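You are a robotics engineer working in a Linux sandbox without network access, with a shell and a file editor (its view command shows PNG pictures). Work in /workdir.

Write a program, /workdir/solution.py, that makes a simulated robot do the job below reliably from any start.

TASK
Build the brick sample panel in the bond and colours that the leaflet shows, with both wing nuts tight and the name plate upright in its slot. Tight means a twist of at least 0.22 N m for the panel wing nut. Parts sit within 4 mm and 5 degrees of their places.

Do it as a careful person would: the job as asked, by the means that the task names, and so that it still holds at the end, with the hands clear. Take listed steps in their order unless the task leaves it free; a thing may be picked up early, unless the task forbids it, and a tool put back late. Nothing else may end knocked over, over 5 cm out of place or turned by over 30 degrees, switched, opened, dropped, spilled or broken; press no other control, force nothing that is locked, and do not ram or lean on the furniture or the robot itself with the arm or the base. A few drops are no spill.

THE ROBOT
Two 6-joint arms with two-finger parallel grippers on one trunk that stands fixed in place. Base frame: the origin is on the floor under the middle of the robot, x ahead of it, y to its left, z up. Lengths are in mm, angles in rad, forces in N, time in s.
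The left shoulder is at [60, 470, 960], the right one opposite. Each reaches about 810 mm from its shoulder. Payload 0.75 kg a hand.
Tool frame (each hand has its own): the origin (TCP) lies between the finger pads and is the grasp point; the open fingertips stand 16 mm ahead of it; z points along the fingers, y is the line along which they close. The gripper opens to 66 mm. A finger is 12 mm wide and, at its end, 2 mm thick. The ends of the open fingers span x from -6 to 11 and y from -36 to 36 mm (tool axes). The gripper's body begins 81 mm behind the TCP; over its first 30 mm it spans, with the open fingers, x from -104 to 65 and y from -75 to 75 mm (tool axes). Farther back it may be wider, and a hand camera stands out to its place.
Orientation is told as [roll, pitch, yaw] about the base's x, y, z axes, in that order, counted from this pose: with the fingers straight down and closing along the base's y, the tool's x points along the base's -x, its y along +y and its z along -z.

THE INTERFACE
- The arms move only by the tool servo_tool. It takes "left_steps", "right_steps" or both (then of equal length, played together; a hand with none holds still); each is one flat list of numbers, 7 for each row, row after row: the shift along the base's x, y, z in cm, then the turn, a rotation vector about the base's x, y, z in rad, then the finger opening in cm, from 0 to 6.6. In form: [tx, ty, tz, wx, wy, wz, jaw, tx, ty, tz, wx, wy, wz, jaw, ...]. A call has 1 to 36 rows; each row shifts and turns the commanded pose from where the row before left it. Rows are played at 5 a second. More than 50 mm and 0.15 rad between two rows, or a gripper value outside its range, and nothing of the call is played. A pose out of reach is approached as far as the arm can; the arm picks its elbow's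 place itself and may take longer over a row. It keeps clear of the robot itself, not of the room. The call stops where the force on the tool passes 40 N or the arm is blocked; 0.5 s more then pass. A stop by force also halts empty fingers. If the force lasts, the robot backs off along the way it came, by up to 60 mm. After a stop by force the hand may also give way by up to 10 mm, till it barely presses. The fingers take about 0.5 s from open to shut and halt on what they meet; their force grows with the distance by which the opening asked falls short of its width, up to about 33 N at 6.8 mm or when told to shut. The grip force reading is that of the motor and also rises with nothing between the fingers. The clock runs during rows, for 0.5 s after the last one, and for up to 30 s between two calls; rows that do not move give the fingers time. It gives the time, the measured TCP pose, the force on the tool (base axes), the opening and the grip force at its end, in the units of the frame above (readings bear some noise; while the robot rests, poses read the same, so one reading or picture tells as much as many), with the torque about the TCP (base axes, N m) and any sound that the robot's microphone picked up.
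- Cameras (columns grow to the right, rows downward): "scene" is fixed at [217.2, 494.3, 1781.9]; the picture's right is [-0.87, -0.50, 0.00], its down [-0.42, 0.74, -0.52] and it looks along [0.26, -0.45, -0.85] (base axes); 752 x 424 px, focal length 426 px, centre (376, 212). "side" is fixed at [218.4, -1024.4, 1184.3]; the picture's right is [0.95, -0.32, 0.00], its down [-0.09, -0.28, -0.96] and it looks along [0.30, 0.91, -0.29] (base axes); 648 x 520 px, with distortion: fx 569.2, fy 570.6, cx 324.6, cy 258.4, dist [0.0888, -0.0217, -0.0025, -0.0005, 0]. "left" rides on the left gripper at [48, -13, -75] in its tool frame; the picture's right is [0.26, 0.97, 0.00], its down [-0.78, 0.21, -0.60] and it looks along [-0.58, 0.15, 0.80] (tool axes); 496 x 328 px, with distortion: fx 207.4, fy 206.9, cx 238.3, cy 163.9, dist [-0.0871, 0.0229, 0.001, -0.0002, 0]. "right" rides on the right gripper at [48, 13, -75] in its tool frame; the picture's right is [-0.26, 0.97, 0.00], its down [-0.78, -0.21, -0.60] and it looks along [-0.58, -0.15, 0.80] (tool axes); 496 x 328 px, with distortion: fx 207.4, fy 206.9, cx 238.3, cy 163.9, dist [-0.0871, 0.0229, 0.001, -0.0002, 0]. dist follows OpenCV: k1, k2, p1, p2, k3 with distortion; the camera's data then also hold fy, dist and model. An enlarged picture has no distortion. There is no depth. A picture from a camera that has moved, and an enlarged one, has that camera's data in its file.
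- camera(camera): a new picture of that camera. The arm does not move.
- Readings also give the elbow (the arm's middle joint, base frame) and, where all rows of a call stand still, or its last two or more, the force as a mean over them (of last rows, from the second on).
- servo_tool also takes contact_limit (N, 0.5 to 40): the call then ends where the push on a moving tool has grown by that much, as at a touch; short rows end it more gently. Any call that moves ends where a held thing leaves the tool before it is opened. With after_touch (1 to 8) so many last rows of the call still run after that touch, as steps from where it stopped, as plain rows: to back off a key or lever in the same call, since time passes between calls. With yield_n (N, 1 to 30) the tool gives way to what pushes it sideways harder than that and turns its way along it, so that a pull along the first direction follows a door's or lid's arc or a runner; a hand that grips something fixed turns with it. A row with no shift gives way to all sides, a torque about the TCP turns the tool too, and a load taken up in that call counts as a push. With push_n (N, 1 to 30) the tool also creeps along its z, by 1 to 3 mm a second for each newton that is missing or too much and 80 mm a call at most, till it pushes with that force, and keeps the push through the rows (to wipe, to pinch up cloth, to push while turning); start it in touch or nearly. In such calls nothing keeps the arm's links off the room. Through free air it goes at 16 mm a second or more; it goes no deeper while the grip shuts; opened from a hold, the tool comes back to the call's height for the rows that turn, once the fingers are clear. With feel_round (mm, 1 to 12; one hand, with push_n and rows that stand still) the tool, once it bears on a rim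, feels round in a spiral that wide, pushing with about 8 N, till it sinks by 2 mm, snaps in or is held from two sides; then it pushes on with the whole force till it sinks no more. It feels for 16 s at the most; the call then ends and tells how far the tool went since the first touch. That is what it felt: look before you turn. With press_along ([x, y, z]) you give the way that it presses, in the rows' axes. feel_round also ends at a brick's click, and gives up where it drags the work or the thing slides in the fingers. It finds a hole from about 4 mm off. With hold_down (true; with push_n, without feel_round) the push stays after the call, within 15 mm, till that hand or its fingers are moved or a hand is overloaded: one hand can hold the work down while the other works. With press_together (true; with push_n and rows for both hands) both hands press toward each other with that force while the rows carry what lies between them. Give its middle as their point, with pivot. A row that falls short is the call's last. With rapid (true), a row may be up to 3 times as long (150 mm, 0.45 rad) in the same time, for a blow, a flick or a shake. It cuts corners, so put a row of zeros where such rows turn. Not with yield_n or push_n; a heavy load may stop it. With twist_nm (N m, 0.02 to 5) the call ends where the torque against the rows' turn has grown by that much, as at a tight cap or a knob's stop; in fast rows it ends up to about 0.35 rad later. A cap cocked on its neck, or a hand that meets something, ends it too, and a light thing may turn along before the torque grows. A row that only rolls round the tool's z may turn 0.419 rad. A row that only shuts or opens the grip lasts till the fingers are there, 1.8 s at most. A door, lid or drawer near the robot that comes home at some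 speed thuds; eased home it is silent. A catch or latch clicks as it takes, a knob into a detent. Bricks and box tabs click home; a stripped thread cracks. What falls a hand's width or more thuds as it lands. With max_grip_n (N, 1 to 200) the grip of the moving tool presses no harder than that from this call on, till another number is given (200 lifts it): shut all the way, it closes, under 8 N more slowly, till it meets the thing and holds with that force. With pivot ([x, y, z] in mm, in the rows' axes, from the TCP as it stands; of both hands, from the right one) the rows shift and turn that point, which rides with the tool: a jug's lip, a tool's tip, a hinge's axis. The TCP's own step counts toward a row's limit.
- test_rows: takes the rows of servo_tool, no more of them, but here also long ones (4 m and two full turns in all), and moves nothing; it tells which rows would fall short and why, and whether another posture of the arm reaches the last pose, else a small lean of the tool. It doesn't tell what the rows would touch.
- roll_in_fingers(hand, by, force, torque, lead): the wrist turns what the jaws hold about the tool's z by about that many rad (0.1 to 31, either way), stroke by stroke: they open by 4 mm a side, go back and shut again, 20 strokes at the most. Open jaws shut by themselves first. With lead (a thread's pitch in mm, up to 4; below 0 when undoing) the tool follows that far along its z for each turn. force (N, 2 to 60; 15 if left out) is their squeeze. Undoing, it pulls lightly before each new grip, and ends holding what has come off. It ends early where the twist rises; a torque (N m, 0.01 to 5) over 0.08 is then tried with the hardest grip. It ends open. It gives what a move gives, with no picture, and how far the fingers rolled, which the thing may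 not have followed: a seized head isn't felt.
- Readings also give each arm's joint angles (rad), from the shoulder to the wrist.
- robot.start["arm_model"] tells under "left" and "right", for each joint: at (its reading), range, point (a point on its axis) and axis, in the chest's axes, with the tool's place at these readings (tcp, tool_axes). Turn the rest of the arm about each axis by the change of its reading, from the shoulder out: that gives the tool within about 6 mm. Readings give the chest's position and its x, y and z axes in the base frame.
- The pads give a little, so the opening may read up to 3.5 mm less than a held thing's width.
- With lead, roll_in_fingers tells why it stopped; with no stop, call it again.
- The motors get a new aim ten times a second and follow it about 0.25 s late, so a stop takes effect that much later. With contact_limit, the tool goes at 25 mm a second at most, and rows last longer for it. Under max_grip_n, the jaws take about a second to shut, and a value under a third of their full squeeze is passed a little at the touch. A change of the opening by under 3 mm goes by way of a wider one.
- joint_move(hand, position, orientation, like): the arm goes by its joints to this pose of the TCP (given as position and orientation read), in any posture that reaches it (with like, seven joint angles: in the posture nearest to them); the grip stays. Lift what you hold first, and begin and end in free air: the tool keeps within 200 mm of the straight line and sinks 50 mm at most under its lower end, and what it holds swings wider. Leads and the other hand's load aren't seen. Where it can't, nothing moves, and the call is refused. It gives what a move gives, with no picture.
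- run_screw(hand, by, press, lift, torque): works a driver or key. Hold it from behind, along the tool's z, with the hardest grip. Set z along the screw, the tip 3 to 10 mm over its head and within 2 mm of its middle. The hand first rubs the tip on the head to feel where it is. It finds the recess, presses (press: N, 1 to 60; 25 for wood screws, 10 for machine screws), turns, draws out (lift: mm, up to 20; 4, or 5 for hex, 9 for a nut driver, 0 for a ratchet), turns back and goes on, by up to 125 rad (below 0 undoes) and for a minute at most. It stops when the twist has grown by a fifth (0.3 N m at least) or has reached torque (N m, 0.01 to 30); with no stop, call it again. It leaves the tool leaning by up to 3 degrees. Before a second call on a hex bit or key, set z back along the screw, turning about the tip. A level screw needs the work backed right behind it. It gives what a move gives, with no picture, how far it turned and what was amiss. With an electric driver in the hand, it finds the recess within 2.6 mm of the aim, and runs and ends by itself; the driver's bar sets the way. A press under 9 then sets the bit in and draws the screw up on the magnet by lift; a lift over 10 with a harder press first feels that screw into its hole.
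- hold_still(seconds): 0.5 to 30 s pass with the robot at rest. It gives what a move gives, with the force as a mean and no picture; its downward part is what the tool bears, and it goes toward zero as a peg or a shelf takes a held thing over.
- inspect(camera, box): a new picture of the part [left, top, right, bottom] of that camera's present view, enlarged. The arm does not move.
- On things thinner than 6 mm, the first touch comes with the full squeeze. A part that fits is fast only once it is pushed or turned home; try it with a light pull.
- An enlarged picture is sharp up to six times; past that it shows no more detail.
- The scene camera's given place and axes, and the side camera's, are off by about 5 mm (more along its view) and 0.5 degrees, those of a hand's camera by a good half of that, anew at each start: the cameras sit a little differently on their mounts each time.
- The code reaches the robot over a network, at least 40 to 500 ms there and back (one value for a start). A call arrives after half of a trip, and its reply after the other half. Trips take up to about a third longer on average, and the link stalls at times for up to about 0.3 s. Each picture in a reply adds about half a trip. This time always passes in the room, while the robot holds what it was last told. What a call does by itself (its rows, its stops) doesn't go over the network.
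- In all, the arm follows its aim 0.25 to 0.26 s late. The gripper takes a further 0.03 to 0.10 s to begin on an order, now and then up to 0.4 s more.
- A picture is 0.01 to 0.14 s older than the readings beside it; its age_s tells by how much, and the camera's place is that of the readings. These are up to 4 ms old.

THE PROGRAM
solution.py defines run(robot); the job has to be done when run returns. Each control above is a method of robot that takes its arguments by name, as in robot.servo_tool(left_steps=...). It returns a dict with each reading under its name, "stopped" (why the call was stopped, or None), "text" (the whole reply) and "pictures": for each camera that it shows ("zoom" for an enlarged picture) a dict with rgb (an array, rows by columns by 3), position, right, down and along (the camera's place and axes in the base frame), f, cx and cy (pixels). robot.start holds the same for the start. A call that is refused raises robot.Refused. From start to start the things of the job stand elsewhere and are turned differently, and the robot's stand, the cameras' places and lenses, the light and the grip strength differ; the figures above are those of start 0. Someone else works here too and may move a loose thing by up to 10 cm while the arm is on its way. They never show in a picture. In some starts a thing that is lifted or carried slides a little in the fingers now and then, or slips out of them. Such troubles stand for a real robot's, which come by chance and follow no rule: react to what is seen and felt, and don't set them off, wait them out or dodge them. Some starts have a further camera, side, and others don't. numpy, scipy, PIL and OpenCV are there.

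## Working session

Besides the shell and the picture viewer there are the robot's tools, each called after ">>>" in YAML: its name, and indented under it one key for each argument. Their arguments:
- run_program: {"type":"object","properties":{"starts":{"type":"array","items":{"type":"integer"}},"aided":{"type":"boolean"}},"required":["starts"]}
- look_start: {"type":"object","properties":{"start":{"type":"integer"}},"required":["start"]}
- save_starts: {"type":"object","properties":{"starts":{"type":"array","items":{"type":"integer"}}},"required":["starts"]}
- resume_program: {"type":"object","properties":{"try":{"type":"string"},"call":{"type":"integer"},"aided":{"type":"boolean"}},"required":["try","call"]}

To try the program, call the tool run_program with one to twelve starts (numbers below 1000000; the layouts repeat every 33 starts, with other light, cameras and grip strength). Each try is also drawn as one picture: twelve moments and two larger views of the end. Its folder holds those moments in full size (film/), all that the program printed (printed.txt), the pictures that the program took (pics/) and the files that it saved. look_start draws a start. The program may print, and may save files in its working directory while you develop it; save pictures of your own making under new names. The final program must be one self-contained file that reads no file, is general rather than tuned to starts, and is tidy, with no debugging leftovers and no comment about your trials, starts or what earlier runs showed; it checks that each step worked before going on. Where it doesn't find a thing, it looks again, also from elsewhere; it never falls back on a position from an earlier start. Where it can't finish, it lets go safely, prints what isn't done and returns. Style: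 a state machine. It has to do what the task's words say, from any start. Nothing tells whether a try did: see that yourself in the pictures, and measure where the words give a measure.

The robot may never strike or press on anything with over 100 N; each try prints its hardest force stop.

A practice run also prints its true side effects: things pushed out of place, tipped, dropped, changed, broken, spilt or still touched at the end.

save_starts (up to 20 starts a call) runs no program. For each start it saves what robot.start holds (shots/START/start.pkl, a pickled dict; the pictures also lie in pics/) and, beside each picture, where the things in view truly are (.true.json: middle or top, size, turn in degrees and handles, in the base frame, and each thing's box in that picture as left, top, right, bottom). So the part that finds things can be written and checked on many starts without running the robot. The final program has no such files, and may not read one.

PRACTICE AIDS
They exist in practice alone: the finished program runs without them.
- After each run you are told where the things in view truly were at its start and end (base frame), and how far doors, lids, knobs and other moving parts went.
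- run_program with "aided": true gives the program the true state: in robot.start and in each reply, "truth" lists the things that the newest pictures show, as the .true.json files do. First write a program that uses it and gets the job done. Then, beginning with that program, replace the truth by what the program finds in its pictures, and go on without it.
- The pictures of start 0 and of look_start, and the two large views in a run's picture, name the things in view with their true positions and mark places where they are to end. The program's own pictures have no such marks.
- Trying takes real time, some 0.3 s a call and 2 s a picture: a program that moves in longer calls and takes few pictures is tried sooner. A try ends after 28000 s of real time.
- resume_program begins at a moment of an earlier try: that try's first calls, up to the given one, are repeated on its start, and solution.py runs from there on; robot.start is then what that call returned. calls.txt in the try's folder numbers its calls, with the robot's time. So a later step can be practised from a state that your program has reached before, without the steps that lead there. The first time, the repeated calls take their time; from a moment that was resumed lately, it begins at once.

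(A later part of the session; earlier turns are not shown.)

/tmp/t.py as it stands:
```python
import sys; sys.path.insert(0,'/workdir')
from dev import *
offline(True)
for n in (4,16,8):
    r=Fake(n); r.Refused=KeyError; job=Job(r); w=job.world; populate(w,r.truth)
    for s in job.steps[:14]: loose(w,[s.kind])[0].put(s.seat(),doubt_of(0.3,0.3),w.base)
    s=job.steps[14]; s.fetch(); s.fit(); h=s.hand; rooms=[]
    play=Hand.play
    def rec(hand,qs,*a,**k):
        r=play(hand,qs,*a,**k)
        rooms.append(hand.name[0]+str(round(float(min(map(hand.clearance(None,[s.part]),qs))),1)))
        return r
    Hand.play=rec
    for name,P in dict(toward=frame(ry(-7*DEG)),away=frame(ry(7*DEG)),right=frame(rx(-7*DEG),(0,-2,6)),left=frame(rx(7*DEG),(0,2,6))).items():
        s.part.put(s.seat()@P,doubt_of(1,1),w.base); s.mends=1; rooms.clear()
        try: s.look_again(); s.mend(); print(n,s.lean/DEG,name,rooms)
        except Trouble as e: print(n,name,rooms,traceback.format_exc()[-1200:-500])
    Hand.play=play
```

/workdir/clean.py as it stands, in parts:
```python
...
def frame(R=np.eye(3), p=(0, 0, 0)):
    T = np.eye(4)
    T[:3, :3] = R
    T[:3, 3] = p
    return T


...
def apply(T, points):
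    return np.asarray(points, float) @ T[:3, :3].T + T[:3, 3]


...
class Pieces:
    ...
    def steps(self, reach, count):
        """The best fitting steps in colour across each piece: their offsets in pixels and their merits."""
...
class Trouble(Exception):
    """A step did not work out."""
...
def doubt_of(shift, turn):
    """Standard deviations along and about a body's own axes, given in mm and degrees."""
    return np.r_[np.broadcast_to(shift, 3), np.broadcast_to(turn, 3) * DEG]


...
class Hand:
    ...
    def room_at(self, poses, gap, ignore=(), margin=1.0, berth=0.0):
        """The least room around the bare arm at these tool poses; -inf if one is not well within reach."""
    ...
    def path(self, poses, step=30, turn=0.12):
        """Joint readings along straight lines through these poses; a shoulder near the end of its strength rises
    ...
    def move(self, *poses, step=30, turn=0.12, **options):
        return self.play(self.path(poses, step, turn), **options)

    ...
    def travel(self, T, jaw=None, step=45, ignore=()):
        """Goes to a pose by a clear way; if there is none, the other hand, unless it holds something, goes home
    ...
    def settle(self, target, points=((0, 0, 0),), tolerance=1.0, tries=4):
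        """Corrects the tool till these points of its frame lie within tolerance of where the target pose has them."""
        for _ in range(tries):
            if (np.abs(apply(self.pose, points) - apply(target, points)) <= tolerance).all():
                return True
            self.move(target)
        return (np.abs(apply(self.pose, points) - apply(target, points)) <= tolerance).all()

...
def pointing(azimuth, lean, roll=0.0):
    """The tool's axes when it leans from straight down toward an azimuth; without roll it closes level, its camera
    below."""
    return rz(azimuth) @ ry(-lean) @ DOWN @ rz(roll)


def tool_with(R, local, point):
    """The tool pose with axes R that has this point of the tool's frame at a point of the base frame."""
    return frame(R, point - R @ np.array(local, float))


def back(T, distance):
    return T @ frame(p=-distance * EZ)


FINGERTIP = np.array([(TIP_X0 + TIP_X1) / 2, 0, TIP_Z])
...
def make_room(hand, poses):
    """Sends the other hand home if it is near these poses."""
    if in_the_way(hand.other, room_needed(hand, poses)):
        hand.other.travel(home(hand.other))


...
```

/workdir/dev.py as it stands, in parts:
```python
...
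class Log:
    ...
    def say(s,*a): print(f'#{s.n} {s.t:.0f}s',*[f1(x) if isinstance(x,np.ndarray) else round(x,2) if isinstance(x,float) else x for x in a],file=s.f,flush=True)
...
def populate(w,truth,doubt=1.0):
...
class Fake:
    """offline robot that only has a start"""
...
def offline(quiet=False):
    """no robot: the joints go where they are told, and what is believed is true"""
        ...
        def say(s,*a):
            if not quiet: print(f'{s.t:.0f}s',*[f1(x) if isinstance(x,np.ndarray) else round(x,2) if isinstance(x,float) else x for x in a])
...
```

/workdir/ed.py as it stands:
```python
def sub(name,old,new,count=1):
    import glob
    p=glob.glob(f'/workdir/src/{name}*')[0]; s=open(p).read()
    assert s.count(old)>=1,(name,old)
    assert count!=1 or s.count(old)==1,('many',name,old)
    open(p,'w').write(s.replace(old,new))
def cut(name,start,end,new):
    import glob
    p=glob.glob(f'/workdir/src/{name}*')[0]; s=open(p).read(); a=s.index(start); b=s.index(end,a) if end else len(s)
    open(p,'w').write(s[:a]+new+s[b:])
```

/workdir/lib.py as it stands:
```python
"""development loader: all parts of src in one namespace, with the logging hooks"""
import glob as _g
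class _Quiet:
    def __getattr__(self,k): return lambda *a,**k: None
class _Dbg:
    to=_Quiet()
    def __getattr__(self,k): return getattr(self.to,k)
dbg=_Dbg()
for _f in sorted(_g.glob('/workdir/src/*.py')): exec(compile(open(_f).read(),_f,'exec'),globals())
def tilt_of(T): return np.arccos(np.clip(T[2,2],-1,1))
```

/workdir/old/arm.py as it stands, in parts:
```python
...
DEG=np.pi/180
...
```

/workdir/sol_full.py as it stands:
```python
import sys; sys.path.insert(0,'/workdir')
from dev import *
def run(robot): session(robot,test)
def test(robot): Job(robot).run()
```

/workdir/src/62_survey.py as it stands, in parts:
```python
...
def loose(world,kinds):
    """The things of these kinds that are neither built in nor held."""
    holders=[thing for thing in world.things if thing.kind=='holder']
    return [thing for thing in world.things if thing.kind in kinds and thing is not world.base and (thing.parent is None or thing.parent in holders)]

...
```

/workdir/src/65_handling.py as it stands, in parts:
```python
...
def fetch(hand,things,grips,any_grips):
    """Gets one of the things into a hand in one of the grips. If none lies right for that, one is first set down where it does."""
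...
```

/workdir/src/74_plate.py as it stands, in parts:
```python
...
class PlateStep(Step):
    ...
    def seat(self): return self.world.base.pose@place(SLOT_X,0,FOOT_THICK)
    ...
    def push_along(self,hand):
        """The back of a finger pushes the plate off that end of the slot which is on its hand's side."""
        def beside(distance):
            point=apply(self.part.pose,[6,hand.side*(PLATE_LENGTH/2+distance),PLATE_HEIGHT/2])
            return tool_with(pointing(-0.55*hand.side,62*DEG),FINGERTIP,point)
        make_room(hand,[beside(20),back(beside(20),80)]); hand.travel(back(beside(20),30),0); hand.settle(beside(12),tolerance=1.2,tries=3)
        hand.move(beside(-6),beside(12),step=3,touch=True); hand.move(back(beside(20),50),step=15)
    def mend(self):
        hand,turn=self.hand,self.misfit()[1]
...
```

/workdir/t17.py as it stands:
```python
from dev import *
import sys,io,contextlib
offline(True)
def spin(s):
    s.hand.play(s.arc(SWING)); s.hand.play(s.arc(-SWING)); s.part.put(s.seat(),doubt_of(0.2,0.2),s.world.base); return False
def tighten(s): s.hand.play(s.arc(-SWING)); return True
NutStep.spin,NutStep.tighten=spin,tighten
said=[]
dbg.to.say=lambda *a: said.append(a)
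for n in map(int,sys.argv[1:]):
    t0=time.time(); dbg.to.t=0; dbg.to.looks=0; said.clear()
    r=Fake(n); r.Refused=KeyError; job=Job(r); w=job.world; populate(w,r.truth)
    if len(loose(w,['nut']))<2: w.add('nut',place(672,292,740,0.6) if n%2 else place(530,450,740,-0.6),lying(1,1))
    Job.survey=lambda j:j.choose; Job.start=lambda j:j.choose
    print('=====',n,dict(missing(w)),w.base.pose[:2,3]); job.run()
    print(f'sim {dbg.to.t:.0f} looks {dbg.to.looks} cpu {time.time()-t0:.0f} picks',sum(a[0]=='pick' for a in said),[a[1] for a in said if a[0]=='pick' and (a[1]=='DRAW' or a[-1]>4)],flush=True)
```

```bash
cd /workdir; wc -l src/*; cat src/60_moves.py; cat src/68_step.py; cat src/80_job.py
```

```text
    20 src/00_head.py
    69 src/10_geometry.py
   152 src/20_shapes.py
   150 src/30_vision.py
    54 src/35_search.py
   142 src/40_world.py
   256 src/50_hand.py
    59 src/60_moves.py
   143 src/62_survey.py
   218 src/65_handling.py
    41 src/68_step.py
   135 src/70_slips.py
    71 src/72_rails.py
   110 src/74_plate.py
   123 src/76_nuts.py
    81 src/80_job.py
  1824 total
# Poses and looks that the skills share
def pointing(azimuth,lean,roll=0.):
    """The tool's axes when it leans from straight down toward an azimuth; without roll it closes level, its camera below."""
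    return rz(azimuth)@ry(-lean)@DOWN@rz(roll)
def tool_with(R,local,point):
    """The tool pose with axes R that has this point of the tool's frame at a point of the base frame."""
    return frame(R,point-R@np.array(local,float))
def back(T,distance): return T@frame(p=-distance*EZ)
FINGERTIP=np.array([(TIP_X0+TIP_X1)/2,0,TIP_Z])
def shows(hand,T,points):
    """How badly a shut hand at tool pose T sees these points: the share that is hidden or near the picture's rim."""
    lens,eye=hand.world.lenses[hand.name],T@hand.camera.local
    around=(np.reshape(points,(-1,1,3))+np.vstack([10*np.eye(3),-10*np.eye(3)])).reshape(-1,3); rays=around-eye[:3,3]
    scene=[(finger.shape,T) for finger in hand.fingers]+[(body.shape,body.pose) for body in hand.world.things]
    hidden=cast(scene,eye[:3,3],rays)[0]<1-40/norm(rays)
    return np.mean(hidden|~lens.inside(lens.project(eye,around),20))
def viewpoint(hand,points,wish,keep_off,care=1):
    """A clear tool pose with the camera near the place wish and with a free view of these points; care weighs the view more."""
    random,options,rated,room=np.random.default_rng(2),[],[],hand.clearance(0)
    for _ in range(600*care):
        eye=wish+random.normal(0,random.uniform(5,60),3); sight=unit(np.reshape(points,(-1,3)).mean(0)-eye)
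        R=pointing(np.arctan2(sight[1],sight[0])+random.normal(0,0.5),np.arccos(-sight[2])+random.normal(0,0.5),random.normal(0,0.5)+random.choice([0,1.57,-1.57]))
        T=tool_with(R,hand.camera.local[:3,3],eye)
        q=hand.joints_for(T) if (R@hand.camera.local[:3,2])@sight>0.8 else None
        if q is not None: options.append((norm(eye-wish)/50+0.5*np.abs(q-hand.q).max()+2*max(0,0.35-q[4]),len(options),T,q))
    for cost,_,T,q in sorted(options):
        if rated and cost>min(rated)[0]: break
        cost+=6*care*shows(hand,T,points)
        if (not rated or cost<min(rated)[0]) and room(q)>25 and not in_the_way(hand,keep_off,q): rated.append((cost,len(rated),T))
    if not rated: raise Trouble(f'the {hand.name} hand finds no place to look from')
    return min(rated)[2]
def azimuth_to(hand,point):
    d=point-shoulder(hand.side); return np.arctan2(d[1],d[0])
def middle_of(thing): return apply(thing.pose,thing.shape.middle)
def home(hand): return frame(pointing(-0.5*hand.side,0.3,-hand.side*np.pi/2+0.5*hand.side),[330,350*hand.side,1030])
def parked(hand):
    """A pose in which the arm hides none of the table from the scene camera."""
    return frame(pointing(-0.8*hand.side,1.,0.6*hand.side),[185,170*hand.side,1035])
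def at_home(hand): return norm(hand.pose[:3,3]-home(hand)[:3,3])<20
def in_the_way(hand,postures,q=None):
    own=hand.filling()(hand.q if q is None else q)
    return any(room_between(own,balls)<30 for balls in postures)
def room_needed(hand,poses,bare=False): return [hand.filling(None,bare)(q) for q in map(hand.joints_for,poses) if q is not None]
def make_room(hand,poses):
    """Sends the other hand home if it is near these poses."""
    if in_the_way(hand.other,room_needed(hand,poses)): hand.other.travel(home(hand.other))
def relieve(hand):
    """Where the shoulder cannot lift its load, the wrist swings that toward the robot till it can, and the shoulder rises."""
    qs=[hand.q]
    while hand.overloaded(qs[-1],0.6) and len(qs)<18:
        wanted=shifted(chain(hand.side,qs[-1])[0]@hand.held.local,[-12,0,2])
        qs.append(hand.without_shoulder(qs[-1],wanted,(120,10,120)))
    if len(qs)>1 and not hand.overloaded(qs[-1]):
        if not at_home(hand.other): hand.other.travel(home(hand.other))
        hand.play(qs[1:]+[qs[-1]-[0,lift,0,0,0,0] for lift in np.linspace(0.02,0.25,10)],touch=True); dbg.state(hand,'relieved'); dbg.say(np.array(qs[-1]),gravity(hand.side,qs[-1],hand.load)[1])
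def watch(hand,points,wish,keep_off):
    """Brings a hand's camera near the place wish, with a free view of these points, unless it is as good as there."""
    if norm(hand.camera.pose[:3,3]-wish)>100 or hand.jaw or shows(hand,hand.pose,points)>0.15 or in_the_way(hand,keep_off):
        hand.travel(viewpoint(hand,points,wish,keep_off),0)
# What all steps of the job have in common
class Step:
    """A part is fetched, fitted and checked; one that does not sit right is mended."""
    def __init__(self,world,kind,name):
        self.world,self.kind,self.name=world,kind,name
        self.hand=self.part=None; self.mends=self.troubles=self.fits_left=0; self.below,self.thuds=[],np.inf
    def stock(self):
        things=loose(self.world,[self.kind])
        if not things: raise Trouble(f'no {self.kind} is found')
        return things
    def look(self):
        """Looks at the part's place with the other hand's camera, enlarged, and with the own; the better match counts."""
        self.world.look(self.hand.other.name,*self.focus()); match=self.part.match or 0
        self.world.look(self.hand.name); self.part.match=max(match,self.part.match or 0)
    def look_again(self):
        """Looks at the fitted part from another side."""
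        watcher,middle=self.hand.other,self.focus()[0]
        watcher.travel(viewpoint(watcher,middle,middle+[-200,70*watcher.side,90],[]),0)
        self.part.loosen(doubt_of(3,(2,8,2))); self.look()
    def find(self):
        """Looks for the fitted part. One that is not seen near its place, or only faintly after a thud, is forgotten."""
        least_match=0.5 if self.world.thuds>self.thuds else 0.3
        self.look(); dbg.true(self.part,'fitted'); dbg.say('rel',self.misfit()[0],self.misfit()[1]/DEG,self.part.match)
        if self.part.match<least_match or not self.sits(*self.misfit()): self.look_again(); dbg.say('rel again',self.misfit()[0],self.misfit()[1]/DEG,self.part.match)
        if self.part.match<least_match: self.forget()
    def check(self):
        self.find()
        return self.sits(*self.misfit())
    def sits(self,shift,turn): return norm(shift)<3.5 and norm(turn)<4*DEG
    def forget(self):
        self.world.things.remove(self.part)
        raise Trouble(f'{self.name} is not in its place')
    def misfit(self):
        """How far the middle of the part is from its place, and how far the part is turned."""
        seat=self.seat(); turn=difference(seat,self.part.pose)[3:]
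        return middle_of(self.part)-apply(seat,self.part.shape.middle),turn
    def passable(self):
        """Whether the part is within the job's limits, though it did not pass the stricter check."""
        shift,turn=self.misfit()
        return norm(shift)<4.5 and norm(turn)<5.5*DEG
    def mend(self): """Without a remedy of its own, a step is only checked again."""
# The job as a state machine
def panel_steps(world):
    for course,kinds in enumerate(COURSES):
        slips=[SlipStep(world,course,number) for number in range(len(kinds))]
        yield from slips+[RailStep(world,course,slips)]

class Job:
    """Each state is a method that returns the next state. A trouble in any state leads to recover."""
    def __init__(self,robot):
        self.world=world=World(robot); self.troubles=0
        self.steps=[*panel_steps(world),PlateStep(world),NutStep(world,'right'),NutStep(world,'left')]
    @property
    def step(self): return self.steps[0]
    def run(self):
        state=self.start
        while state is not None:
            try: dbg.say('STATE',state.__name__,self.steps and self.step.name); state=state()
            except (Trouble,self.world.robot.Refused) as trouble:
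                print(f'Trouble: {trouble}'); dbg.trouble(self); state=self.after_trouble(state)
        for step in self.steps: print(f'Not done: {step.name}')
    def after_trouble(self,state):
        if state in (self.give_up,self.finish): return self.finish if state==self.give_up else None
        self.troubles+=1; self.step.troubles+=1
        return self.recover if self.step.troubles<=7 and self.troubles<=24 else self.give_up
    def start(self):
        for hand in self.world.hands.values():
            self.world.learn(hand.name,self.world.lenses[hand.name],hand.fingers); hand.take_over()
        return self.survey
    def survey(self):
        Survey(self.world).run()
        return self.choose
    def choose(self):
        if not self.steps: return self.finish
        part=self.step.part
        if part not in self.world.things: return self.review if self.step.below else self.fetch
        return self.check if part.parent is self.world.base else self.fit if part.parent is self.step.hand else self.fetch
    def review(self):
        """Before a rail goes on, looks whether its slips still stand, and takes up again the step of one that does not."""
        self.world.look('scene',*self.step.focus()); dbg.say('review',*[step.part.match for step in self.step.below])
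        doubtful=[step for step in self.step.below if step.part.match is not None and step.part.match<0.18]
        self.step.below=[]; self.steps[:0]=doubtful
        return self.choose
    def fetch(self):
        self.step.fits_left=0; self.step.fetch(); self.step.fits_left=3
        return self.fit
    def fit(self):
        self.step.fits_left-=1; self.step.fit()
        return self.check
    def check(self):
        if not self.step.check():
            if self.step.mends<3: return self.mend
            if not self.step.passable(): return self.give_up
        self.steps.pop(0); dbg.mark(self.world)
        return self.choose
    def mend(self):
        self.step.mends+=1; self.step.mend()
        return self.check
    def recover(self):
        """Keeps a part that is still held for fitting, for another try; else clears the hands and looks over the table."""
        for hand in self.world.hands.values(): drop_lost(hand); relieve(hand)
        step=self.step
        if step.part in self.world.things and (step.part.parent is self.world.base or step.part.parent is step.hand and step.fits_left>0): return self.choose
        for hand in self.world.hands.values(): clear(hand)
        return self.survey
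    def give_up(self):
        for hand in self.world.hands.values(): drop_lost(hand); relieve(hand); clear(hand)
        return self.finish
    def finish(self):
        for hand in self.world.hands.values(): hand.travel(home(hand))
        return None

def drop_lost(hand):
    """Forgets a thing that has left the fingers."""
    if hand.has_lost(): hand.world.things.remove(hand.held); hand.load=0.; hand.grip(10)
def clear(hand):
    """Leaves a hand empty, a little back from where it was and with its wrist bent the usual way."""
    if hand.held is not None: put_down(hand)
    elif hand.jaw==0 and hand.gap>1.5: hand.grip(hand.gap+14)
    if hand.clearance()(hand.q)<10: hand.move(back(hand.pose,40),step=15,touch=True)
    bend_wrist(hand,1,None)
def run(robot): Job(robot).run()
```

```bash
cd /workdir; cat src/50_hand.py; grep -n "def pointing\|def tool_with\|def top_grip\|def back\|def turned\|def shifted" -A6 src/10_geometry.py src/20_shapes.py src/65_handling.py | head -80
```

```text
# An arm with its gripper
ARM_DOUBT=DEG*np.r_[1.1,0.7,0.9,2.5,1.6,3.5,0.03,0.08,0.3,0.4,0.4,0.25,0.25,0.25]
POSTURE_DOUBT=DEG*np.array([0.07,0.09,0.11,0.2,0.2,0.25])
OPEN,SHOULDER_LIFTS=66.,11.9
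DROOP=np.array([0,0.0029,0.0011,0.01,0.008,0.008])
SAG=np.array([0,0.006,0.005,0.025,0.012,0.02])
STICKING=np.array([0.0021,0.002,0.0015,0.0025,0.004,0.002])
STICKING_PER_NM=np.array([0,0.0018,0.0013,0.005,0.002,0])
JOINT_MARGIN=np.array([0,0.03,0.09,0.1,0.1,0.1])
LEVERS,TURN_COSTS=np.array([700,700,500,250,280,200]),np.array([600,600,450,270,270,250])
LIMBS=np.vstack([np.linspace([1,0,0],[0,1,0],5)[2:],np.linspace([0,1,0],[0,0,1],9)[1:]])
def room_between(balls,others):
    """The least distance between two sets of balls."""
    squares=(balls[:,:3]**2).sum(1)[:,None]+(others[:,:3]**2).sum(1)-2*balls[:,:3]@others[:,:3].T
    return (np.sqrt(np.abs(squares))-balls[:,3:]-others[:,3]).min()

class Hand:
    """Moves are given as true tool poses; the joints' errors and their friction are allowed for here."""
    def __init__(self,world,name):
        self.world,self.name,self.side=world,name,SIDE[name]
        self.stand=Body(world,'stand',np.eye(4),doubt_of(1,0.08)); self.stand.offset=frame(p=shoulder(self.side))
        self.slot=world.reserve(np.r_[ARM_DOUBT,POSTURE_DOUBT])
        self.camera=Body(world,'camera',camera_mount(self.side),doubt_of(2.7,0.28),self)
        self.fingers=[Body(world,'finger '+sign,np.eye(4),None,self) for sign in '-+']; self.body=Body(world,'gripper',np.eye(4),None,self)
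        self.load,self.jaw,self.aim,self.seen_at=0.,OPEN,self.q,self.q
        self.lag=np.tile([0.,1.,1.,1.],(6,1)); self.lag_cov=np.tile(np.diag([0.002,0.2,0.3,0.2])**2,(6,1,1)); self.known=None
    def reading(self,key): return self.world.readings[self.name+'_'+key]
    @property
    def q(self): return np.delete(np.array(self.reading('joint angles'),float),2)
    @property
    def wrist(self): return 1 if self.reading('joint angles')[5]>0 else -1
    @property
    def gap(self): return self.reading('finger_gap')
    @property
    def held(self): return next((thing for thing in self.world.things if thing.parent is self),None)
    def has_lost(self): return self.held is not None and self.gap<0.4*width_in(self.held,inverse(self.held.local))
    def free(self): return self.held is None and abs(self.gap-self.jaw)<1
    def error_terms(self,q):
        """The joints' errors are offsets, give under load, play and a part that changes with the posture."""
        torque=gravity(self.side,q,self.load)
        return np.hstack([np.eye(6),np.diag(torque-[0,7.5,3.8,0,0,0])[:,1:],np.diag(np.tanh(torque/0.05))[:,3:],np.eye(6)])
    def pose_at(self,q):
        return self.stand.pose@shifted(chain(self.side,q+self.error_terms(q)@self.world.mean[self.slot])[0],-shoulder(self.side))
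    @property
    def pose(self):
        key=(self.world.readings['time'],self.load,self.world.mean[self.stand.slot.start:self.slot.stop].tobytes())
        if self.known is None or self.known[0]!=key: self.known=key,self.pose_at(self.q)
        return self.known[1]
    def jacobian(self):
        terms=self.error_terms(self.q); _,directions,points=chain(self.side,self.q+terms@self.world.mean[self.slot])
        J=self.stand.jacobian(); J[:,self.slot]=np.hstack([np.cross(points,directions),directions]).T@terms
        return J
    def drift(self):
        """Lets the part of the errors that changes with the posture fade after a move."""
        moved=np.abs(self.q-self.seen_at).max(); keep=np.exp(-moved/0.3); self.seen_at=self.q
        self.world.forget(slice(self.slot.stop-6,self.slot.stop),keep,np.sqrt(POSTURE_DOUBT**2*(1-keep**2)+(0.04*DEG)**2*(moved>0)))
    def parts(self):
        for finger,k in zip(self.fingers,(-1,1)): finger.offset=frame(p=k*self.gap/2*EY)
        points=chain(self.side,self.q)[2]
        limbs=[Body(self.world,'limb',frame(axes(b-a,np.cross(b-a,EZ)+1e-6*EY),a)) for a,b in (points[1:3],points[2:4])]
        return self.fingers+[self.body]+limbs
    def joints_for(self,T):
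        """The joint readings at which the tool is truly at T, or None if it cannot get there."""
        nominal=shifted(inverse(self.stand.pose)@T,shoulder(self.side)); exact=joint_angles(self.side,nominal,self.wrist)
        if np.isnan(exact).any(): return None
        q=exact-self.error_terms(exact)@self.world.mean[self.slot]; q=exact-self.error_terms(q)@self.world.mean[self.slot]
        return q if self.allows(q) else None
    def allows(self,q,margin=0): return (q>JOINT_LOW[self.wrist]+margin).all() and (q<JOINT_HIGH[self.wrist]-margin).all()
    def filling(self,gap=None,bare=False):
        """A function from the joint readings to balls (x, y, z, radius) that fill the arm and, unless bare, what it holds."""
        held=None if bare else self.held; gap=self.gap if held is not None else self.jaw if gap is None else gap
        own=[self.body.shape.balls]+[finger.shape.balls+[0,k*gap/2,0,0] for finger,k in zip(self.fingers,(-1,1))]
        if held is not None: own.append(np.column_stack([apply(held.local,held.shape.balls[:,:3]),held.shape.balls[:,3]]))
        own=np.vstack(own); radii=np.r_[own[:,3],np.full(len(LIMBS),35)]; errors=self.error_terms(self.q)@self.world.mean[self.slot]
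        def balls(q):
            T,_,points=chain(self.side,q+errors)
            return np.column_stack([np.vstack([apply(T,own[:,:3]),LIMBS@points[1:4]]),radii]).astype(np.float32)
        return balls
    def clearance(self,gap=None,ignore=(),alone=False,berth=0.):
        """A function from the joint readings to the room around the arm; alone leaves out the other arm and what is held."""
        planes,balls=self.world.obstacles([self.held,*ignore],berth),self.filling(gap,alone); other=self.other.filling()(self.other.q)
        normals,offsets=planes[:,:,:3].transpose(1,0,2).reshape(-1,3),planes[:,:,3].T.reshape(-1,1)
        def room(q):
            own=balls(q); outside=(normals@own[:,:3].T+offsets).reshape(MOST_PLANES,-1,len(own)).max(0)
            return min((outside-own[:,3]).min(),np.inf if alone else room_between(own,other))
        return room
    def room_at(self,poses,gap,ignore=(),margin=1.,berth=0.):
        """The least room around the bare arm at these tool poses; -inf if one is not well within reach."""
        qs=[]
        for T in poses:
            q=self.joints_for(T)
            if q is None or not self.allows(q,margin*JOINT_MARGIN) or qs and np.abs(q-qs[-1]).max()>2: return -np.inf
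            qs.append(q)
        return min(map(self.clearance(gap,ignore,True,berth),qs))
    @property
    def other(self): return self.world.hands['right' if self.side>0 else 'left']
    def lag_terms(self,q):
        """What makes a joint trail its aim: an offset, the arm's weight, the load and the friction."""
        own,loaded=gravity(self.side,q,0),gravity(self.side,q,self.load)
        return np.column_stack([np.ones(6),-DROOP*own,-SAG*(loaded-own),STICKING+STICKING_PER_NM*np.abs(loaded)])
    def friction(self,q):
        """How far each joint's aim must lead it: a part that holds the weight and a part for the direction."""
        terms=self.lag_terms(q)*self.lag; return terms[:,:3].sum(1),terms[:,3]
    def without_shoulder(self,q,wanted,levers):
        """Joint readings, with the shoulder as in q, that bring the held thing near a pose; its turns count with these levers."""
        weights=np.r_[1,1,1,levers]
        for _ in range(3):
            T,directions,points=chain(self.side,q); T=T@self.held.local
            J=(np.hstack([np.cross(directions,T[:3,3]-points),directions])*weights).T*[1,0,1,1,1,1]
            q=q+np.linalg.lstsq(J,difference(T,wanted)*weights,rcond=None)[0]
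        return np.clip(q,JOINT_LOW[self.wrist],JOINT_HIGH[self.wrist])
    def overloaded(self,q,margin=0.): return self.held is not None and gravity(self.side,q,self.load)[1]>SHOULDER_LIFTS-margin
    def liftable(self,qs):
        """Far out with a heavy load the shoulder holds but does not lift; the other joints make up for a little of that."""
        last=self.q
        for q in qs:
            if 0<last[1]-q[1]<0.08 and self.overloaded(last):
                q=self.without_shoulder(np.r_[q[0],last[1],q[2:]],chain(self.side,q)[0]@self.held.local,(120,120,120))
            last=q
            yield q
    def aims(self,qs):
        """The aims that take the joints through these readings against their friction, and the joints' last directions."""
        aims,last,direction=[],self.q,None
        for q in qs:
            hold,stick=self.friction(q)
            if direction is None: direction=np.clip((self.aim-last-hold)/stick,-0.5,0.5)
            moving=np.abs(q-last)>0.0012; direction=np.where(moving,np.sign(q-last),direction)
            if not aims: aims.append(last+hold+0.8*direction*stick)
            last=np.where(moving,q,last); aims.append(last+hold+direction*stick)
        return aims,direction
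    def rows(self,aims,jaws):
        rows,A=[],chain(self.side,self.aim)[0]
        for aim,jaw in zip(aims,jaws):
            B=chain(self.side,aim)[0]; d=difference(A,B); count=int(max(1,np.ceil(norm(d[:3])/49.5),np.ceil(norm(d[3:])/0.149))); A=B
            rows+=[[float(v) for v in np.r_[d[:3]/10/count,d[3:]/count,np.clip(jaw,0,OPEN)/10]]]*count
        return rows
    def send(self,aims,jaws,**options):
        """Plays aims; returns why the robot stopped or fell short, or None."""
        rows=self.rows(aims,jaws); self.aim,self.jaw=aims[-1],jaws[-1]
        for first in range(0,len(rows),36):
            reply=self.world.call('servo_tool',**{self.name+'_steps':sum(rows[first:first+36],[])},**options)
            why=reply['stopped'] or next((key for key in reply if 'out of reach' in key),None)
            if why:
                self.take_over(); self.other.take_over(); break
        for hand in (self,self.other):
            if hand.has_lost(): raise Trouble(f'the {hand.held.kind} has left the fingers')
        return why
    def play(self,qs,jaw=None,touch=False,landing=False,**options):
        """Takes the joints through these readings; unless the tool is to touch something, the result teaches the friction."""
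        start=self.q; aims,direction=self.aims(qs if landing else list(self.liftable(qs))); jaws=np.broadcast_to(self.jaw if jaw is None else jaw,len(qs))
        why=self.send(aims,np.r_[self.jaw if np.ndim(jaw) else jaws[0],jaws],**options)
        dbg.played(self,start,qs,direction,touch,why)
        if why and 'force' in why and not touch: raise Trouble(f'the {self.name} hand has met something')
        if not why and not touch: self.learn_friction(start,direction)
        return why
    def learn_friction(self,start,direction):
        terms=self.lag_terms(self.q); terms[:,3]*=direction; miss=self.aim-self.q-(terms*self.lag).sum(1)
        self.lag_cov+=np.diag([0.0004+0.001*min(1,np.abs(self.q-start).max()),0.005,0.01,0.01])**2
        for j in np.nonzero(np.abs(direction)==1)[0]:
            if abs(self.q[j]-start[j])>0.001 or miss[j]*direction[j]>0:
                P=self.lag_cov[j]; gain=P@terms[j]/(terms[j]@P@terms[j]+0.002**2)
                self.lag[j]+=gain*np.clip(miss[j],-0.012,0.012); self.lag_cov[j]=P-np.outer(gain,terms[j]@P)
    def path(self,poses,step=30,turn=0.12):
        """Joint readings along straight lines through these poses; a shoulder near the end of its strength rises slowly."""
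        qs,A=[self.q],self.pose
        for B in poses:
            for T in between(A,B,step,turn):
                q=self.joints_for(T)
                if q is None or np.abs(q-qs[-1]).max()>1.5: raise Trouble(f'the {self.name} hand cannot reach a pose')
                rows=max(np.abs(q-qs[-1]).max()/0.2,(qs[-1][1]-q[1])/0.025*self.overloaded(qs[-1],0.9))
                qs+=list(np.linspace(qs[-1],q,int(rows)+2)[1:])
            A=B
        return qs[1:]
    def move(self,*poses,step=30,turn=0.12,**options): return self.play(self.path(poses,step,turn),**options)
    def trace(self,poses,jaws):
        """Goes through these poses and openings in touch with something; for a pose out of reach the tool stays where it is."""
        qs=[self.q]
        for q in map(self.joints_for,poses): qs.append(qs[-1] if q is None else q)
        return self.play(qs[1:],jaws,touch=True)
    def sweep(self,corners,step):
        """Rows along straight lines in joint space, with a soft start and end."""
        marks=[0.]
        for a,b in zip(corners,corners[1:]):
            shift,turn=2*norm(difference(chain(self.side,0.75*a+0.25*b)[0],chain(self.side,0.25*a+0.75*b)[0]).reshape(2,3))
            marks.append(marks[-1]+max(np.abs(b-a).max()/0.17,shift/step,turn/0.135,1e-3))
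        t=np.cumsum(np.r_[0.5,np.ones(int(marks[-1])),0.5]); t*=marks[-1]/t[-1]
        return list(np.column_stack([np.interp(t,marks,angles) for angles in np.array(corners).T]))
    def waypoints(self,start,goal):
        """Postures beside both ends, and then along the direct way with the tool raised, drawn back or moved toward its home."""
        for q,x,y,z,size in itertools.product((start,goal),(-1,0),(-1,0,1),(0,1),(45,120)):
            if x or y or z: yield self.joints_for(shifted(self.pose_at(q),size*np.array([x,y,z])))
        random=np.random.default_rng(1)
        while True:
            T=self.pose_at(start+(goal-start)*np.clip(random.uniform(-0.4,1.4),0,1)); size=25+330*random.random()**2
            shift=random.uniform([-0.9,-0.6,-0.2],[0.3,0.6,1])*size+random.choice([0,0,random.random()])*(home(self)-T)[:3,3]
            yield self.joints_for(shifted(T,shift) if random.random()<0.85 else back(T,size))
    def route(self,goal,gap=None,ignore=()):
        """The corners of a short clear way to these joint readings, or None. Near its ends it may be as tight as they are."""
        room=self.clearance(gap,ignore); ends=[(chain(self.side,q)[0][:3,3],room(q)) for q in (self.q,goal)]
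        def spare(q):
            here=chain(self.side,q)[0][:3,3]
            return room(q)-min(22,*(tight-2+0.15*math.dist(here,tip) for tip,tight in ends))
        def clear(a,b):
            length,unseen=np.abs(b-a)@LEVERS,[(0.,1.)]
            for low,high in unseen:
                if (high-low)*length>10:
                    middle=(low+high)/2; left=spare(a+(b-a)*middle); sure=(left+2)/length
                    if left<0: return False
                    unseen+=[(low,middle-sure),(middle+sure,high)]
            return True
        if clear(self.q,goal): return [self.q,goal]
        nodes,checked,waypoints=[self.q,goal],{(0,1):False},self.waypoints(self.q,goal)
        for count in (60,200):
            nodes+=[q for q in itertools.islice(waypoints,count) if q is not None and spare(q)>0]
            costs=cdist(nodes*TURN_COSTS[None],nodes*TURN_COSTS[None])+60
            for leg in (leg for leg in checked if not checked[leg]): costs[leg]=costs[leg[::-1]]=0
            for _ in range(5*count):
                before,way=dijkstra(costs,indices=1,return_predecessors=True)[1],[0]
                if before[0]<0: break
                while way[-1]!=1: way.append(before[way[-1]])
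                for leg in zip(way,way[1:]):
                    if leg not in checked: checked[leg]=clear(nodes[leg[0]],nodes[leg[1]])
                    if not checked[leg]:
                        costs[leg]=costs[leg[::-1]]=0; break
                else: return [nodes[number] for number in way]
        return None
    def travel(self,T,jaw=None,step=45,ignore=()):
        """Goes to a pose by a clear way; if there is none, the other hand, unless it holds something, goes home first."""
        goal=self.joints_for(T)
        if goal is None: raise Trouble(f'the {self.name} hand cannot reach a pose')
        corners=self.route(goal,jaw,ignore)
        if corners is None and self.other.held is None and not at_home(self.other):
            self.other.follow(self.other.route(self.other.joints_for(home(self.other))),None,step); corners=self.route(goal,jaw,ignore)
        self.follow(corners,jaw,step)
    def follow(self,corners,jaw,step):
        if corners is None: raise Trouble(f'the {self.name} hand finds no clear way')
        why=self.play(self.sweep(corners,step),jaw)
        if why: raise Trouble(why)
        if self.load>0.1: self.come_to_rest()
        elif norm(self.pose[:3,3]-self.pose_at(corners[-1])[:3,3])>9: dbg.say('RESYNC',self.name); self.take_over(); self.play(corners[-1:])
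    def come_to_rest(self):
        for _ in range(5):
            before=self.pose[:3,3]; self.world.call('hold_still',seconds=0.5)
            if norm(self.pose[:3,3]-before)<1: return
    def settle(self,target,points=((0,0,0),),tolerance=1.,tries=4):
        """Corrects the tool till these points of its frame lie within tolerance of where the target pose has them."""
        for _ in range(tries):
            if (np.abs(apply(self.pose,points)-apply(target,points))<=tolerance).all(): return True
            self.move(target)
        return (np.abs(apply(self.pose,points)-apply(target,points))<=tolerance).all()
    def grip(self,jaw,rows=1,**options): return self.send([self.aim]*rows,[jaw]*rows,**options)
    def take_over(self):
        """Makes the robot's commanded pose known, by a joint move to the aims that hold the tool where it is."""
        self.aim=self.q+self.friction(self.q)[0]; T=chain(self.side,self.aim)[0]; angles=Rotation.from_matrix(T[:3,:3]@DOWN).as_euler('xyz')
        try: self.world.call('joint_move',hand=self.name,position=T[:3,3].tolist(),orientation=angles.tolist(),like=np.insert(self.aim,2,0).tolist())
        except self.world.robot.Refused: self.aim=self.q
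src/10_geometry.py:27:def shifted(T,shift): return frame(T[:3,:3],T[:3,3]+shift)
src/10_geometry.py:28:def turned(T,R,centre): return frame(R@T[:3,:3],R@(T[:3,3]-centre)+centre)
src/10_geometry.py-29-def yaw_of(T): return np.arctan2(-T[0,1],T[1,1])
src/10_geometry.py-30-def axes(z,y):
src/10_geometry.py-31-    """The rotation with this z axis and with its y axis nearest to y."""
src/10_geometry.py-32-    z=unit(z); y=unit(y-z*np.dot(y,z)); return np.column_stack([np.cross(y,z),y,z])
src/10_geometry.py-33-def difference(A,B):
src/10_geometry.py-34-    """The shift and the turn that lead from pose A to pose B, in base axes."""
--
src/65_handling.py:6:def top_grip(height,depth,tilt,camera_side,along=0.):
src/65_handling.py-7-    """A grip that closes across a thing from above, tilted along it."""
src/65_handling.py-8-    return tool_with(rx(tilt)@rz(-camera_side*np.pi/2)@DOWN,FINGERTIP,np.array([0,along,height-depth]))
src/65_handling.py-9-def flat_grips(thing):
src/65_handling.py-10-    """Grips across the height of a slip or plate that lies flat, beside its middle to leave room for the other hand."""
src/65_handling.py-11-    below=inverse(on_table(thing.kind,ry(np.pi/2)))@place(0,0,TABLE_Z); thick=2*thing.shape.high[0]; along=25 if thing.kind=='plate' else 16
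src/65_handling.py-12-    return [below@top_grip(thick,min(thick+1-5.4*np.sin(tilt),15),-side*tilt,camera_side,side*along)
```

```bash
cd /workdir; python3 - <<'E'
from ed import *
sub('74','''        def beside(distance):
            point=apply(self.part.pose,[6,hand.side*(PLATE_LENGTH/2+distance),PLATE_HEIGHT/2])
            return tool_with(pointing(-0.55*hand.side,62*DEG),FINGERTIP,point)
        make_room(hand,[beside(20),back(beside(20),80)]); hand.travel(back(beside(20),30),0); hand.settle(beside(12),tolerance=1.2,tries=3)
        hand.move(beside(-6),beside(12),step=3,touch=True); hand.move(back(beside(20),50),step=15)
''','''        points=apply(self.part.pose,[[6,hand.side*(PLATE_LENGTH/2+distance),PLATE_HEIGHT/2] for distance in (20,12,-6)])
        for roll,azimuth,lean in itertools.product((0,np.pi/2,-np.pi/2),(0.55,0.3,0.8),(62,52,42)):
            far,near,pushed=[tool_with(pointing(-azimuth*hand.side,lean*DEG,roll),FINGERTIP,point) for point in points]
            if hand.room_at([back(far,50),back(far,30),near,pushed],0,[self.part])>2:
                dbg.say('push',roll,azimuth,lean); make_room(hand,[far,back(far,80)]); hand.travel(back(far,30),0); hand.settle(near,tolerance=1.2,tries=3)
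                hand.move(pushed,near,step=3,touch=True)
                return hand.move(back(far,50),step=15)
        raise Trouble('the end of the name plate cannot be reached')
''')
E
OMP_NUM_THREADS=1 python3 /tmp/t.py 2>&1 | tail -40
```

```text
4 28.0 toward ['l44.1', 'l40.7', 'r25.9', 'r23.6', 'r14.5', 'r9.4', 'r14.7']
4 28.0 away ['l47.0', 'l40.7', 'r16.9', 'r14.6', 'r5.5', 'r10.6', 'r15.9']
4 28.0 right ['l47.0', 'r27.3', 'r19.5', 'r17.3', 'r25.6']
4 left ['l67.8'] Traceback (most recent call last):
  File "/tmp/t.py", line 16, in <module>
    
16 28.0 toward ['l65.1', 'l40.7', 'r24.4', 'r22.2', 'r13.4', 'r8.3', 'r13.5']
16 28.0 away ['l46.9', 'l40.7', 'r15.4', 'r13.2', 'r4.4', 'r9.5', 'r14.7']
16 28.0 right ['l46.9', 'r26.8', 'r19.5', 'r17.3', 'r25.6']
16 28.0 left ['l67.8', 'l34.5', 'l19.5', 'l17.3', 'l25.6']
8 28.0 toward ['l27.0', 'l27.0', 'r24.4', 'r22.2', 'r13.4', 'r8.3', 'r13.5']
8 28.0 away ['l27.4', 'l27.4', 'r15.4', 'r13.2', 'r4.4', 'r9.5', 'r14.7']
8 28.0 right ['l26.7', 'l26.2', 'r27.1', 'r19.5', 'r17.3', 'r25.6']
8 28.0 left ['l39.2', 'l37.0', 'l19.9', 'l18.6', 'l27.0']
```

```bash
cd /workdir; cat > /tmp/t2.py <<'E'
import sys; sys.path.insert(0,'/workdir')
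from dev import *
offline(True)
for n in (4,):
    r=Fake(n); r.Refused=KeyError; job=Job(r); w=job.world; populate(w,r.truth)
    for s in job.steps[:14]: loose(w,[s.kind])[0].put(s.seat(),doubt_of(0.3,0.3),w.base)
    s=job.steps[14]; s.fetch(); s.fit(); h=s.hand
    for hand,P in ((h.other,frame(rx(7*DEG),(0,2,6))),(h,frame(rx(-7*DEG),(0,-2,6)))):
      s.part.put(s.seat()@P,doubt_of(1,1),w.base)
      points=apply(s.part.pose,[[6,hand.side*(PLATE_LENGTH/2+distance),PLATE_HEIGHT/2] for distance in (20,12,-6)])
      for roll in (0,1.57,-1.57):
        print(hand.name,'roll',roll)
        for az in (0.1,0.3,0.55,0.8,1.0):
            row=[]
            for lean in (32,42,52,62,70,78):
                far,near,pushed=[tool_with(pointing(-az*hand.side,lean*DEG,roll),FINGERTIP,point) for point in points]
                row.append('%6.1f'%hand.room_at([back(far,50),back(far,30),near,pushed],0,[s.part]))
            print(az,*row)
E
OMP_NUM_THREADS=1 python3 /tmp/t2.py 2>&1 | tail -40; sed -i 's/\[-1200:-500\]/[-500:]/' /tmp/t.py; OMP_NUM_THREADS=1 python3 /tmp/t.py 2>&1 | head -14
```

```text
left roll 0
0.1   -inf   -inf   -inf   -inf   -inf   -inf
0.3   -inf   -inf   -inf   -inf   -inf   -inf
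0.55   -inf   -inf   -inf   -inf   -inf   -inf
0.8   -inf   -inf   -inf   -inf   -inf   -inf
1.0   -inf   -inf   -inf   -inf   -inf   -inf
left roll 1.57
0.1   -inf   -inf   -inf   -inf   -inf   -inf
0.3   -inf   -inf   -inf   -inf   -inf   -inf
0.55   -inf   -inf   -inf   -inf   -inf   -inf
0.8   -inf   -inf   -inf   -inf   -inf   -inf
1.0   -inf   -inf   -inf   -inf   -inf   -inf
left roll -1.57
0.1   -inf   -inf   -inf   -inf   -inf   -inf
0.3   -inf   -inf   -inf   -inf   -inf   -inf
0.55   -inf   -inf   -inf   -inf   -inf   -inf
0.8   -inf   -inf   -inf   -inf   -inf   -inf
1.0   -inf   -inf   -inf   -inf   -inf   -inf
right roll 0
0.1   -1.3   18.6   17.9   17.3   10.0   -5.2
0.3   -2.3   18.6   -inf   17.3   10.0   -inf
0.55   -2.8   -inf   -inf   -inf   -inf   -inf
0.8   -2.3   10.8   -inf   17.3   10.0   -inf
1.0  -14.7   -6.1    1.5    7.9   10.0   -5.2
right roll 1.57
0.1   15.2   19.8   -inf   18.9    2.7  -13.5
0.3   12.3   19.8   -inf   18.9    2.7  -13.5
0.55    8.9   -inf   -inf   -inf   -inf   -inf
0.8  -12.1   -0.5   -inf   18.9    2.7  -13.5
1.0  -24.7  -21.6  -11.8   -4.9   -4.1  -13.5
right roll -1.57
0.1   15.5   19.8   19.3   18.9    2.7  -13.5
0.3   13.2   19.8   -inf   18.9    2.7  -13.5
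0.55   10.5   -inf   -inf   -inf   -inf   -inf
0.8    8.1   18.5   -inf   18.9    2.7  -13.5
1.0   -5.2    2.6   -inf   15.1    2.7  -13.5
4 28.0 toward ['l44.1', 'l40.7', 'r25.9', 'r23.6', 'r14.5', 'r9.4', 'r14.7']
4 28.0 away ['l47.0', 'l40.7', 'r16.9', 'r14.6', 'r5.5', 'r10.6', 'r15.9']
4 28.0 right ['l47.0', 'r27.3', 'r19.5', 'r17.3', 'r25.6']
4 left ['l67.8'] try: s.look_again(); s.mend(); print(n,s.lean/DEG,name,rooms)
                         ~~~~~~^^
  File "/workdir/src/74_plate.py", line 109, in mend
    if abs(turn[0])>3*DEG: return self.push_along(hand.other if turn[0]>0 else hand)
                                  ~~~~~~~~~~~~~~~^^^^^^^^^^^^^^^^^^^^^^^^^^^^^^^^^^^
  File "/workdir/src/74_plate.py", line 106, in push_along
    raise Trouble('the end of the name plate cannot be reached')
lib.Trouble: the end of the name plate cannot be reached

16 28.0 toward ['l65.1', 'l40.7', 'r24.4', 'r22.2', 'r13.4', 'r8.3', 'r13.5']
16 28.0 away ['l46.9', 'l40.7', 'r15.4', 'r13.2', 'r4.4', 'r9.5', 'r14.7']
```

```bash
cd /workdir; python3 - <<'E'
from ed import *
sub('74',"for roll,azimuth,lean in itertools.product((0,np.pi/2,-np.pi/2),(0.55,0.3,0.8),(62,52,42)):\n            far,near,pushed=[tool_with(pointing(-azimuth*hand.side,lean*DEG,roll),FINGERTIP,point) for point in points]\n            if hand.room_at([back(far,50),back(far,30),near,pushed],0,[self.part])>2:\n                dbg.say('push',roll,azimuth,lean);",
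"for azimuth,lean in itertools.product((0.3,0.55,0.8),(62,52,70)):\n            far,near,pushed=[tool_with(pointing(-azimuth*hand.side,lean*DEG),FINGERTIP,point) for point in points]\n            if hand.room_at([back(far,50),back(far,30),near,pushed],0,[self.part],0.3)>2:\n                dbg.say('push',azimuth,lean);")
E
OMP_NUM_THREADS=1 python3 /tmp/t.py 2>&1 | grep "right\|left\|Trouble"; python3 build.py; ls -la sol_full.py; OMP_NUM_THREADS=1 python3 t17.py 4 8 2>&1 | tail -8
```

```text
4 28.0 right ['l47.0', 'r27.3', 'r19.5', 'r17.3', 'r25.6']
4 28.0 left ['l67.8', 'l23.4', 'l12.2', 'l10.0', 'l16.7']
16 28.0 right ['l46.9', 'r26.8', 'r19.5', 'r17.3', 'r25.6']
16 28.0 left ['l67.8', 'l34.5', 'l19.5', 'l17.3', 'l25.6']
8 28.0 right ['l26.7', 'l26.2', 'r27.1', 'r19.5', 'r17.3', 'r25.6']
8 28.0 left ['l39.2', 'l34.5', 'l19.5', 'l17.3', 'l25.6']
-rw-r--r-- 1 agent agent 130 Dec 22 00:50 sol_full.py
===== 4 {} [670. -60.]
sim 644 looks 192 cpu 12 picks 21 ['half red', 'DRAW', 'plate']
===== 8 {} [620. -10.]
sim 625 looks 192 cpu 13 picks 20 ['half red']Traceback (most recent call last):
  File "/workdir/build.py", line 150, in <module>
    if __name__=='__main__': open(sys.argv[1] if len(sys.argv)>1 else '/workdir/clean.py','w').write(build())
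                                                                                                     ~~~~~^^
  File "/workdir/build.py", line 138, in build
    assert plain(ast.parse(text))==plain(ast.Module(whole,[])),'changed'
                 ~~~~~~~~~^^^^^^
    return compile(source, filename, mode, flags,
                   _feature_version=feature_version, optimize=optimize)
  File "<unknown>", line 2141
    for _ in range(3):
    ^^^
IndentationError: expected an indented block after 'if' statement on line 2140
```

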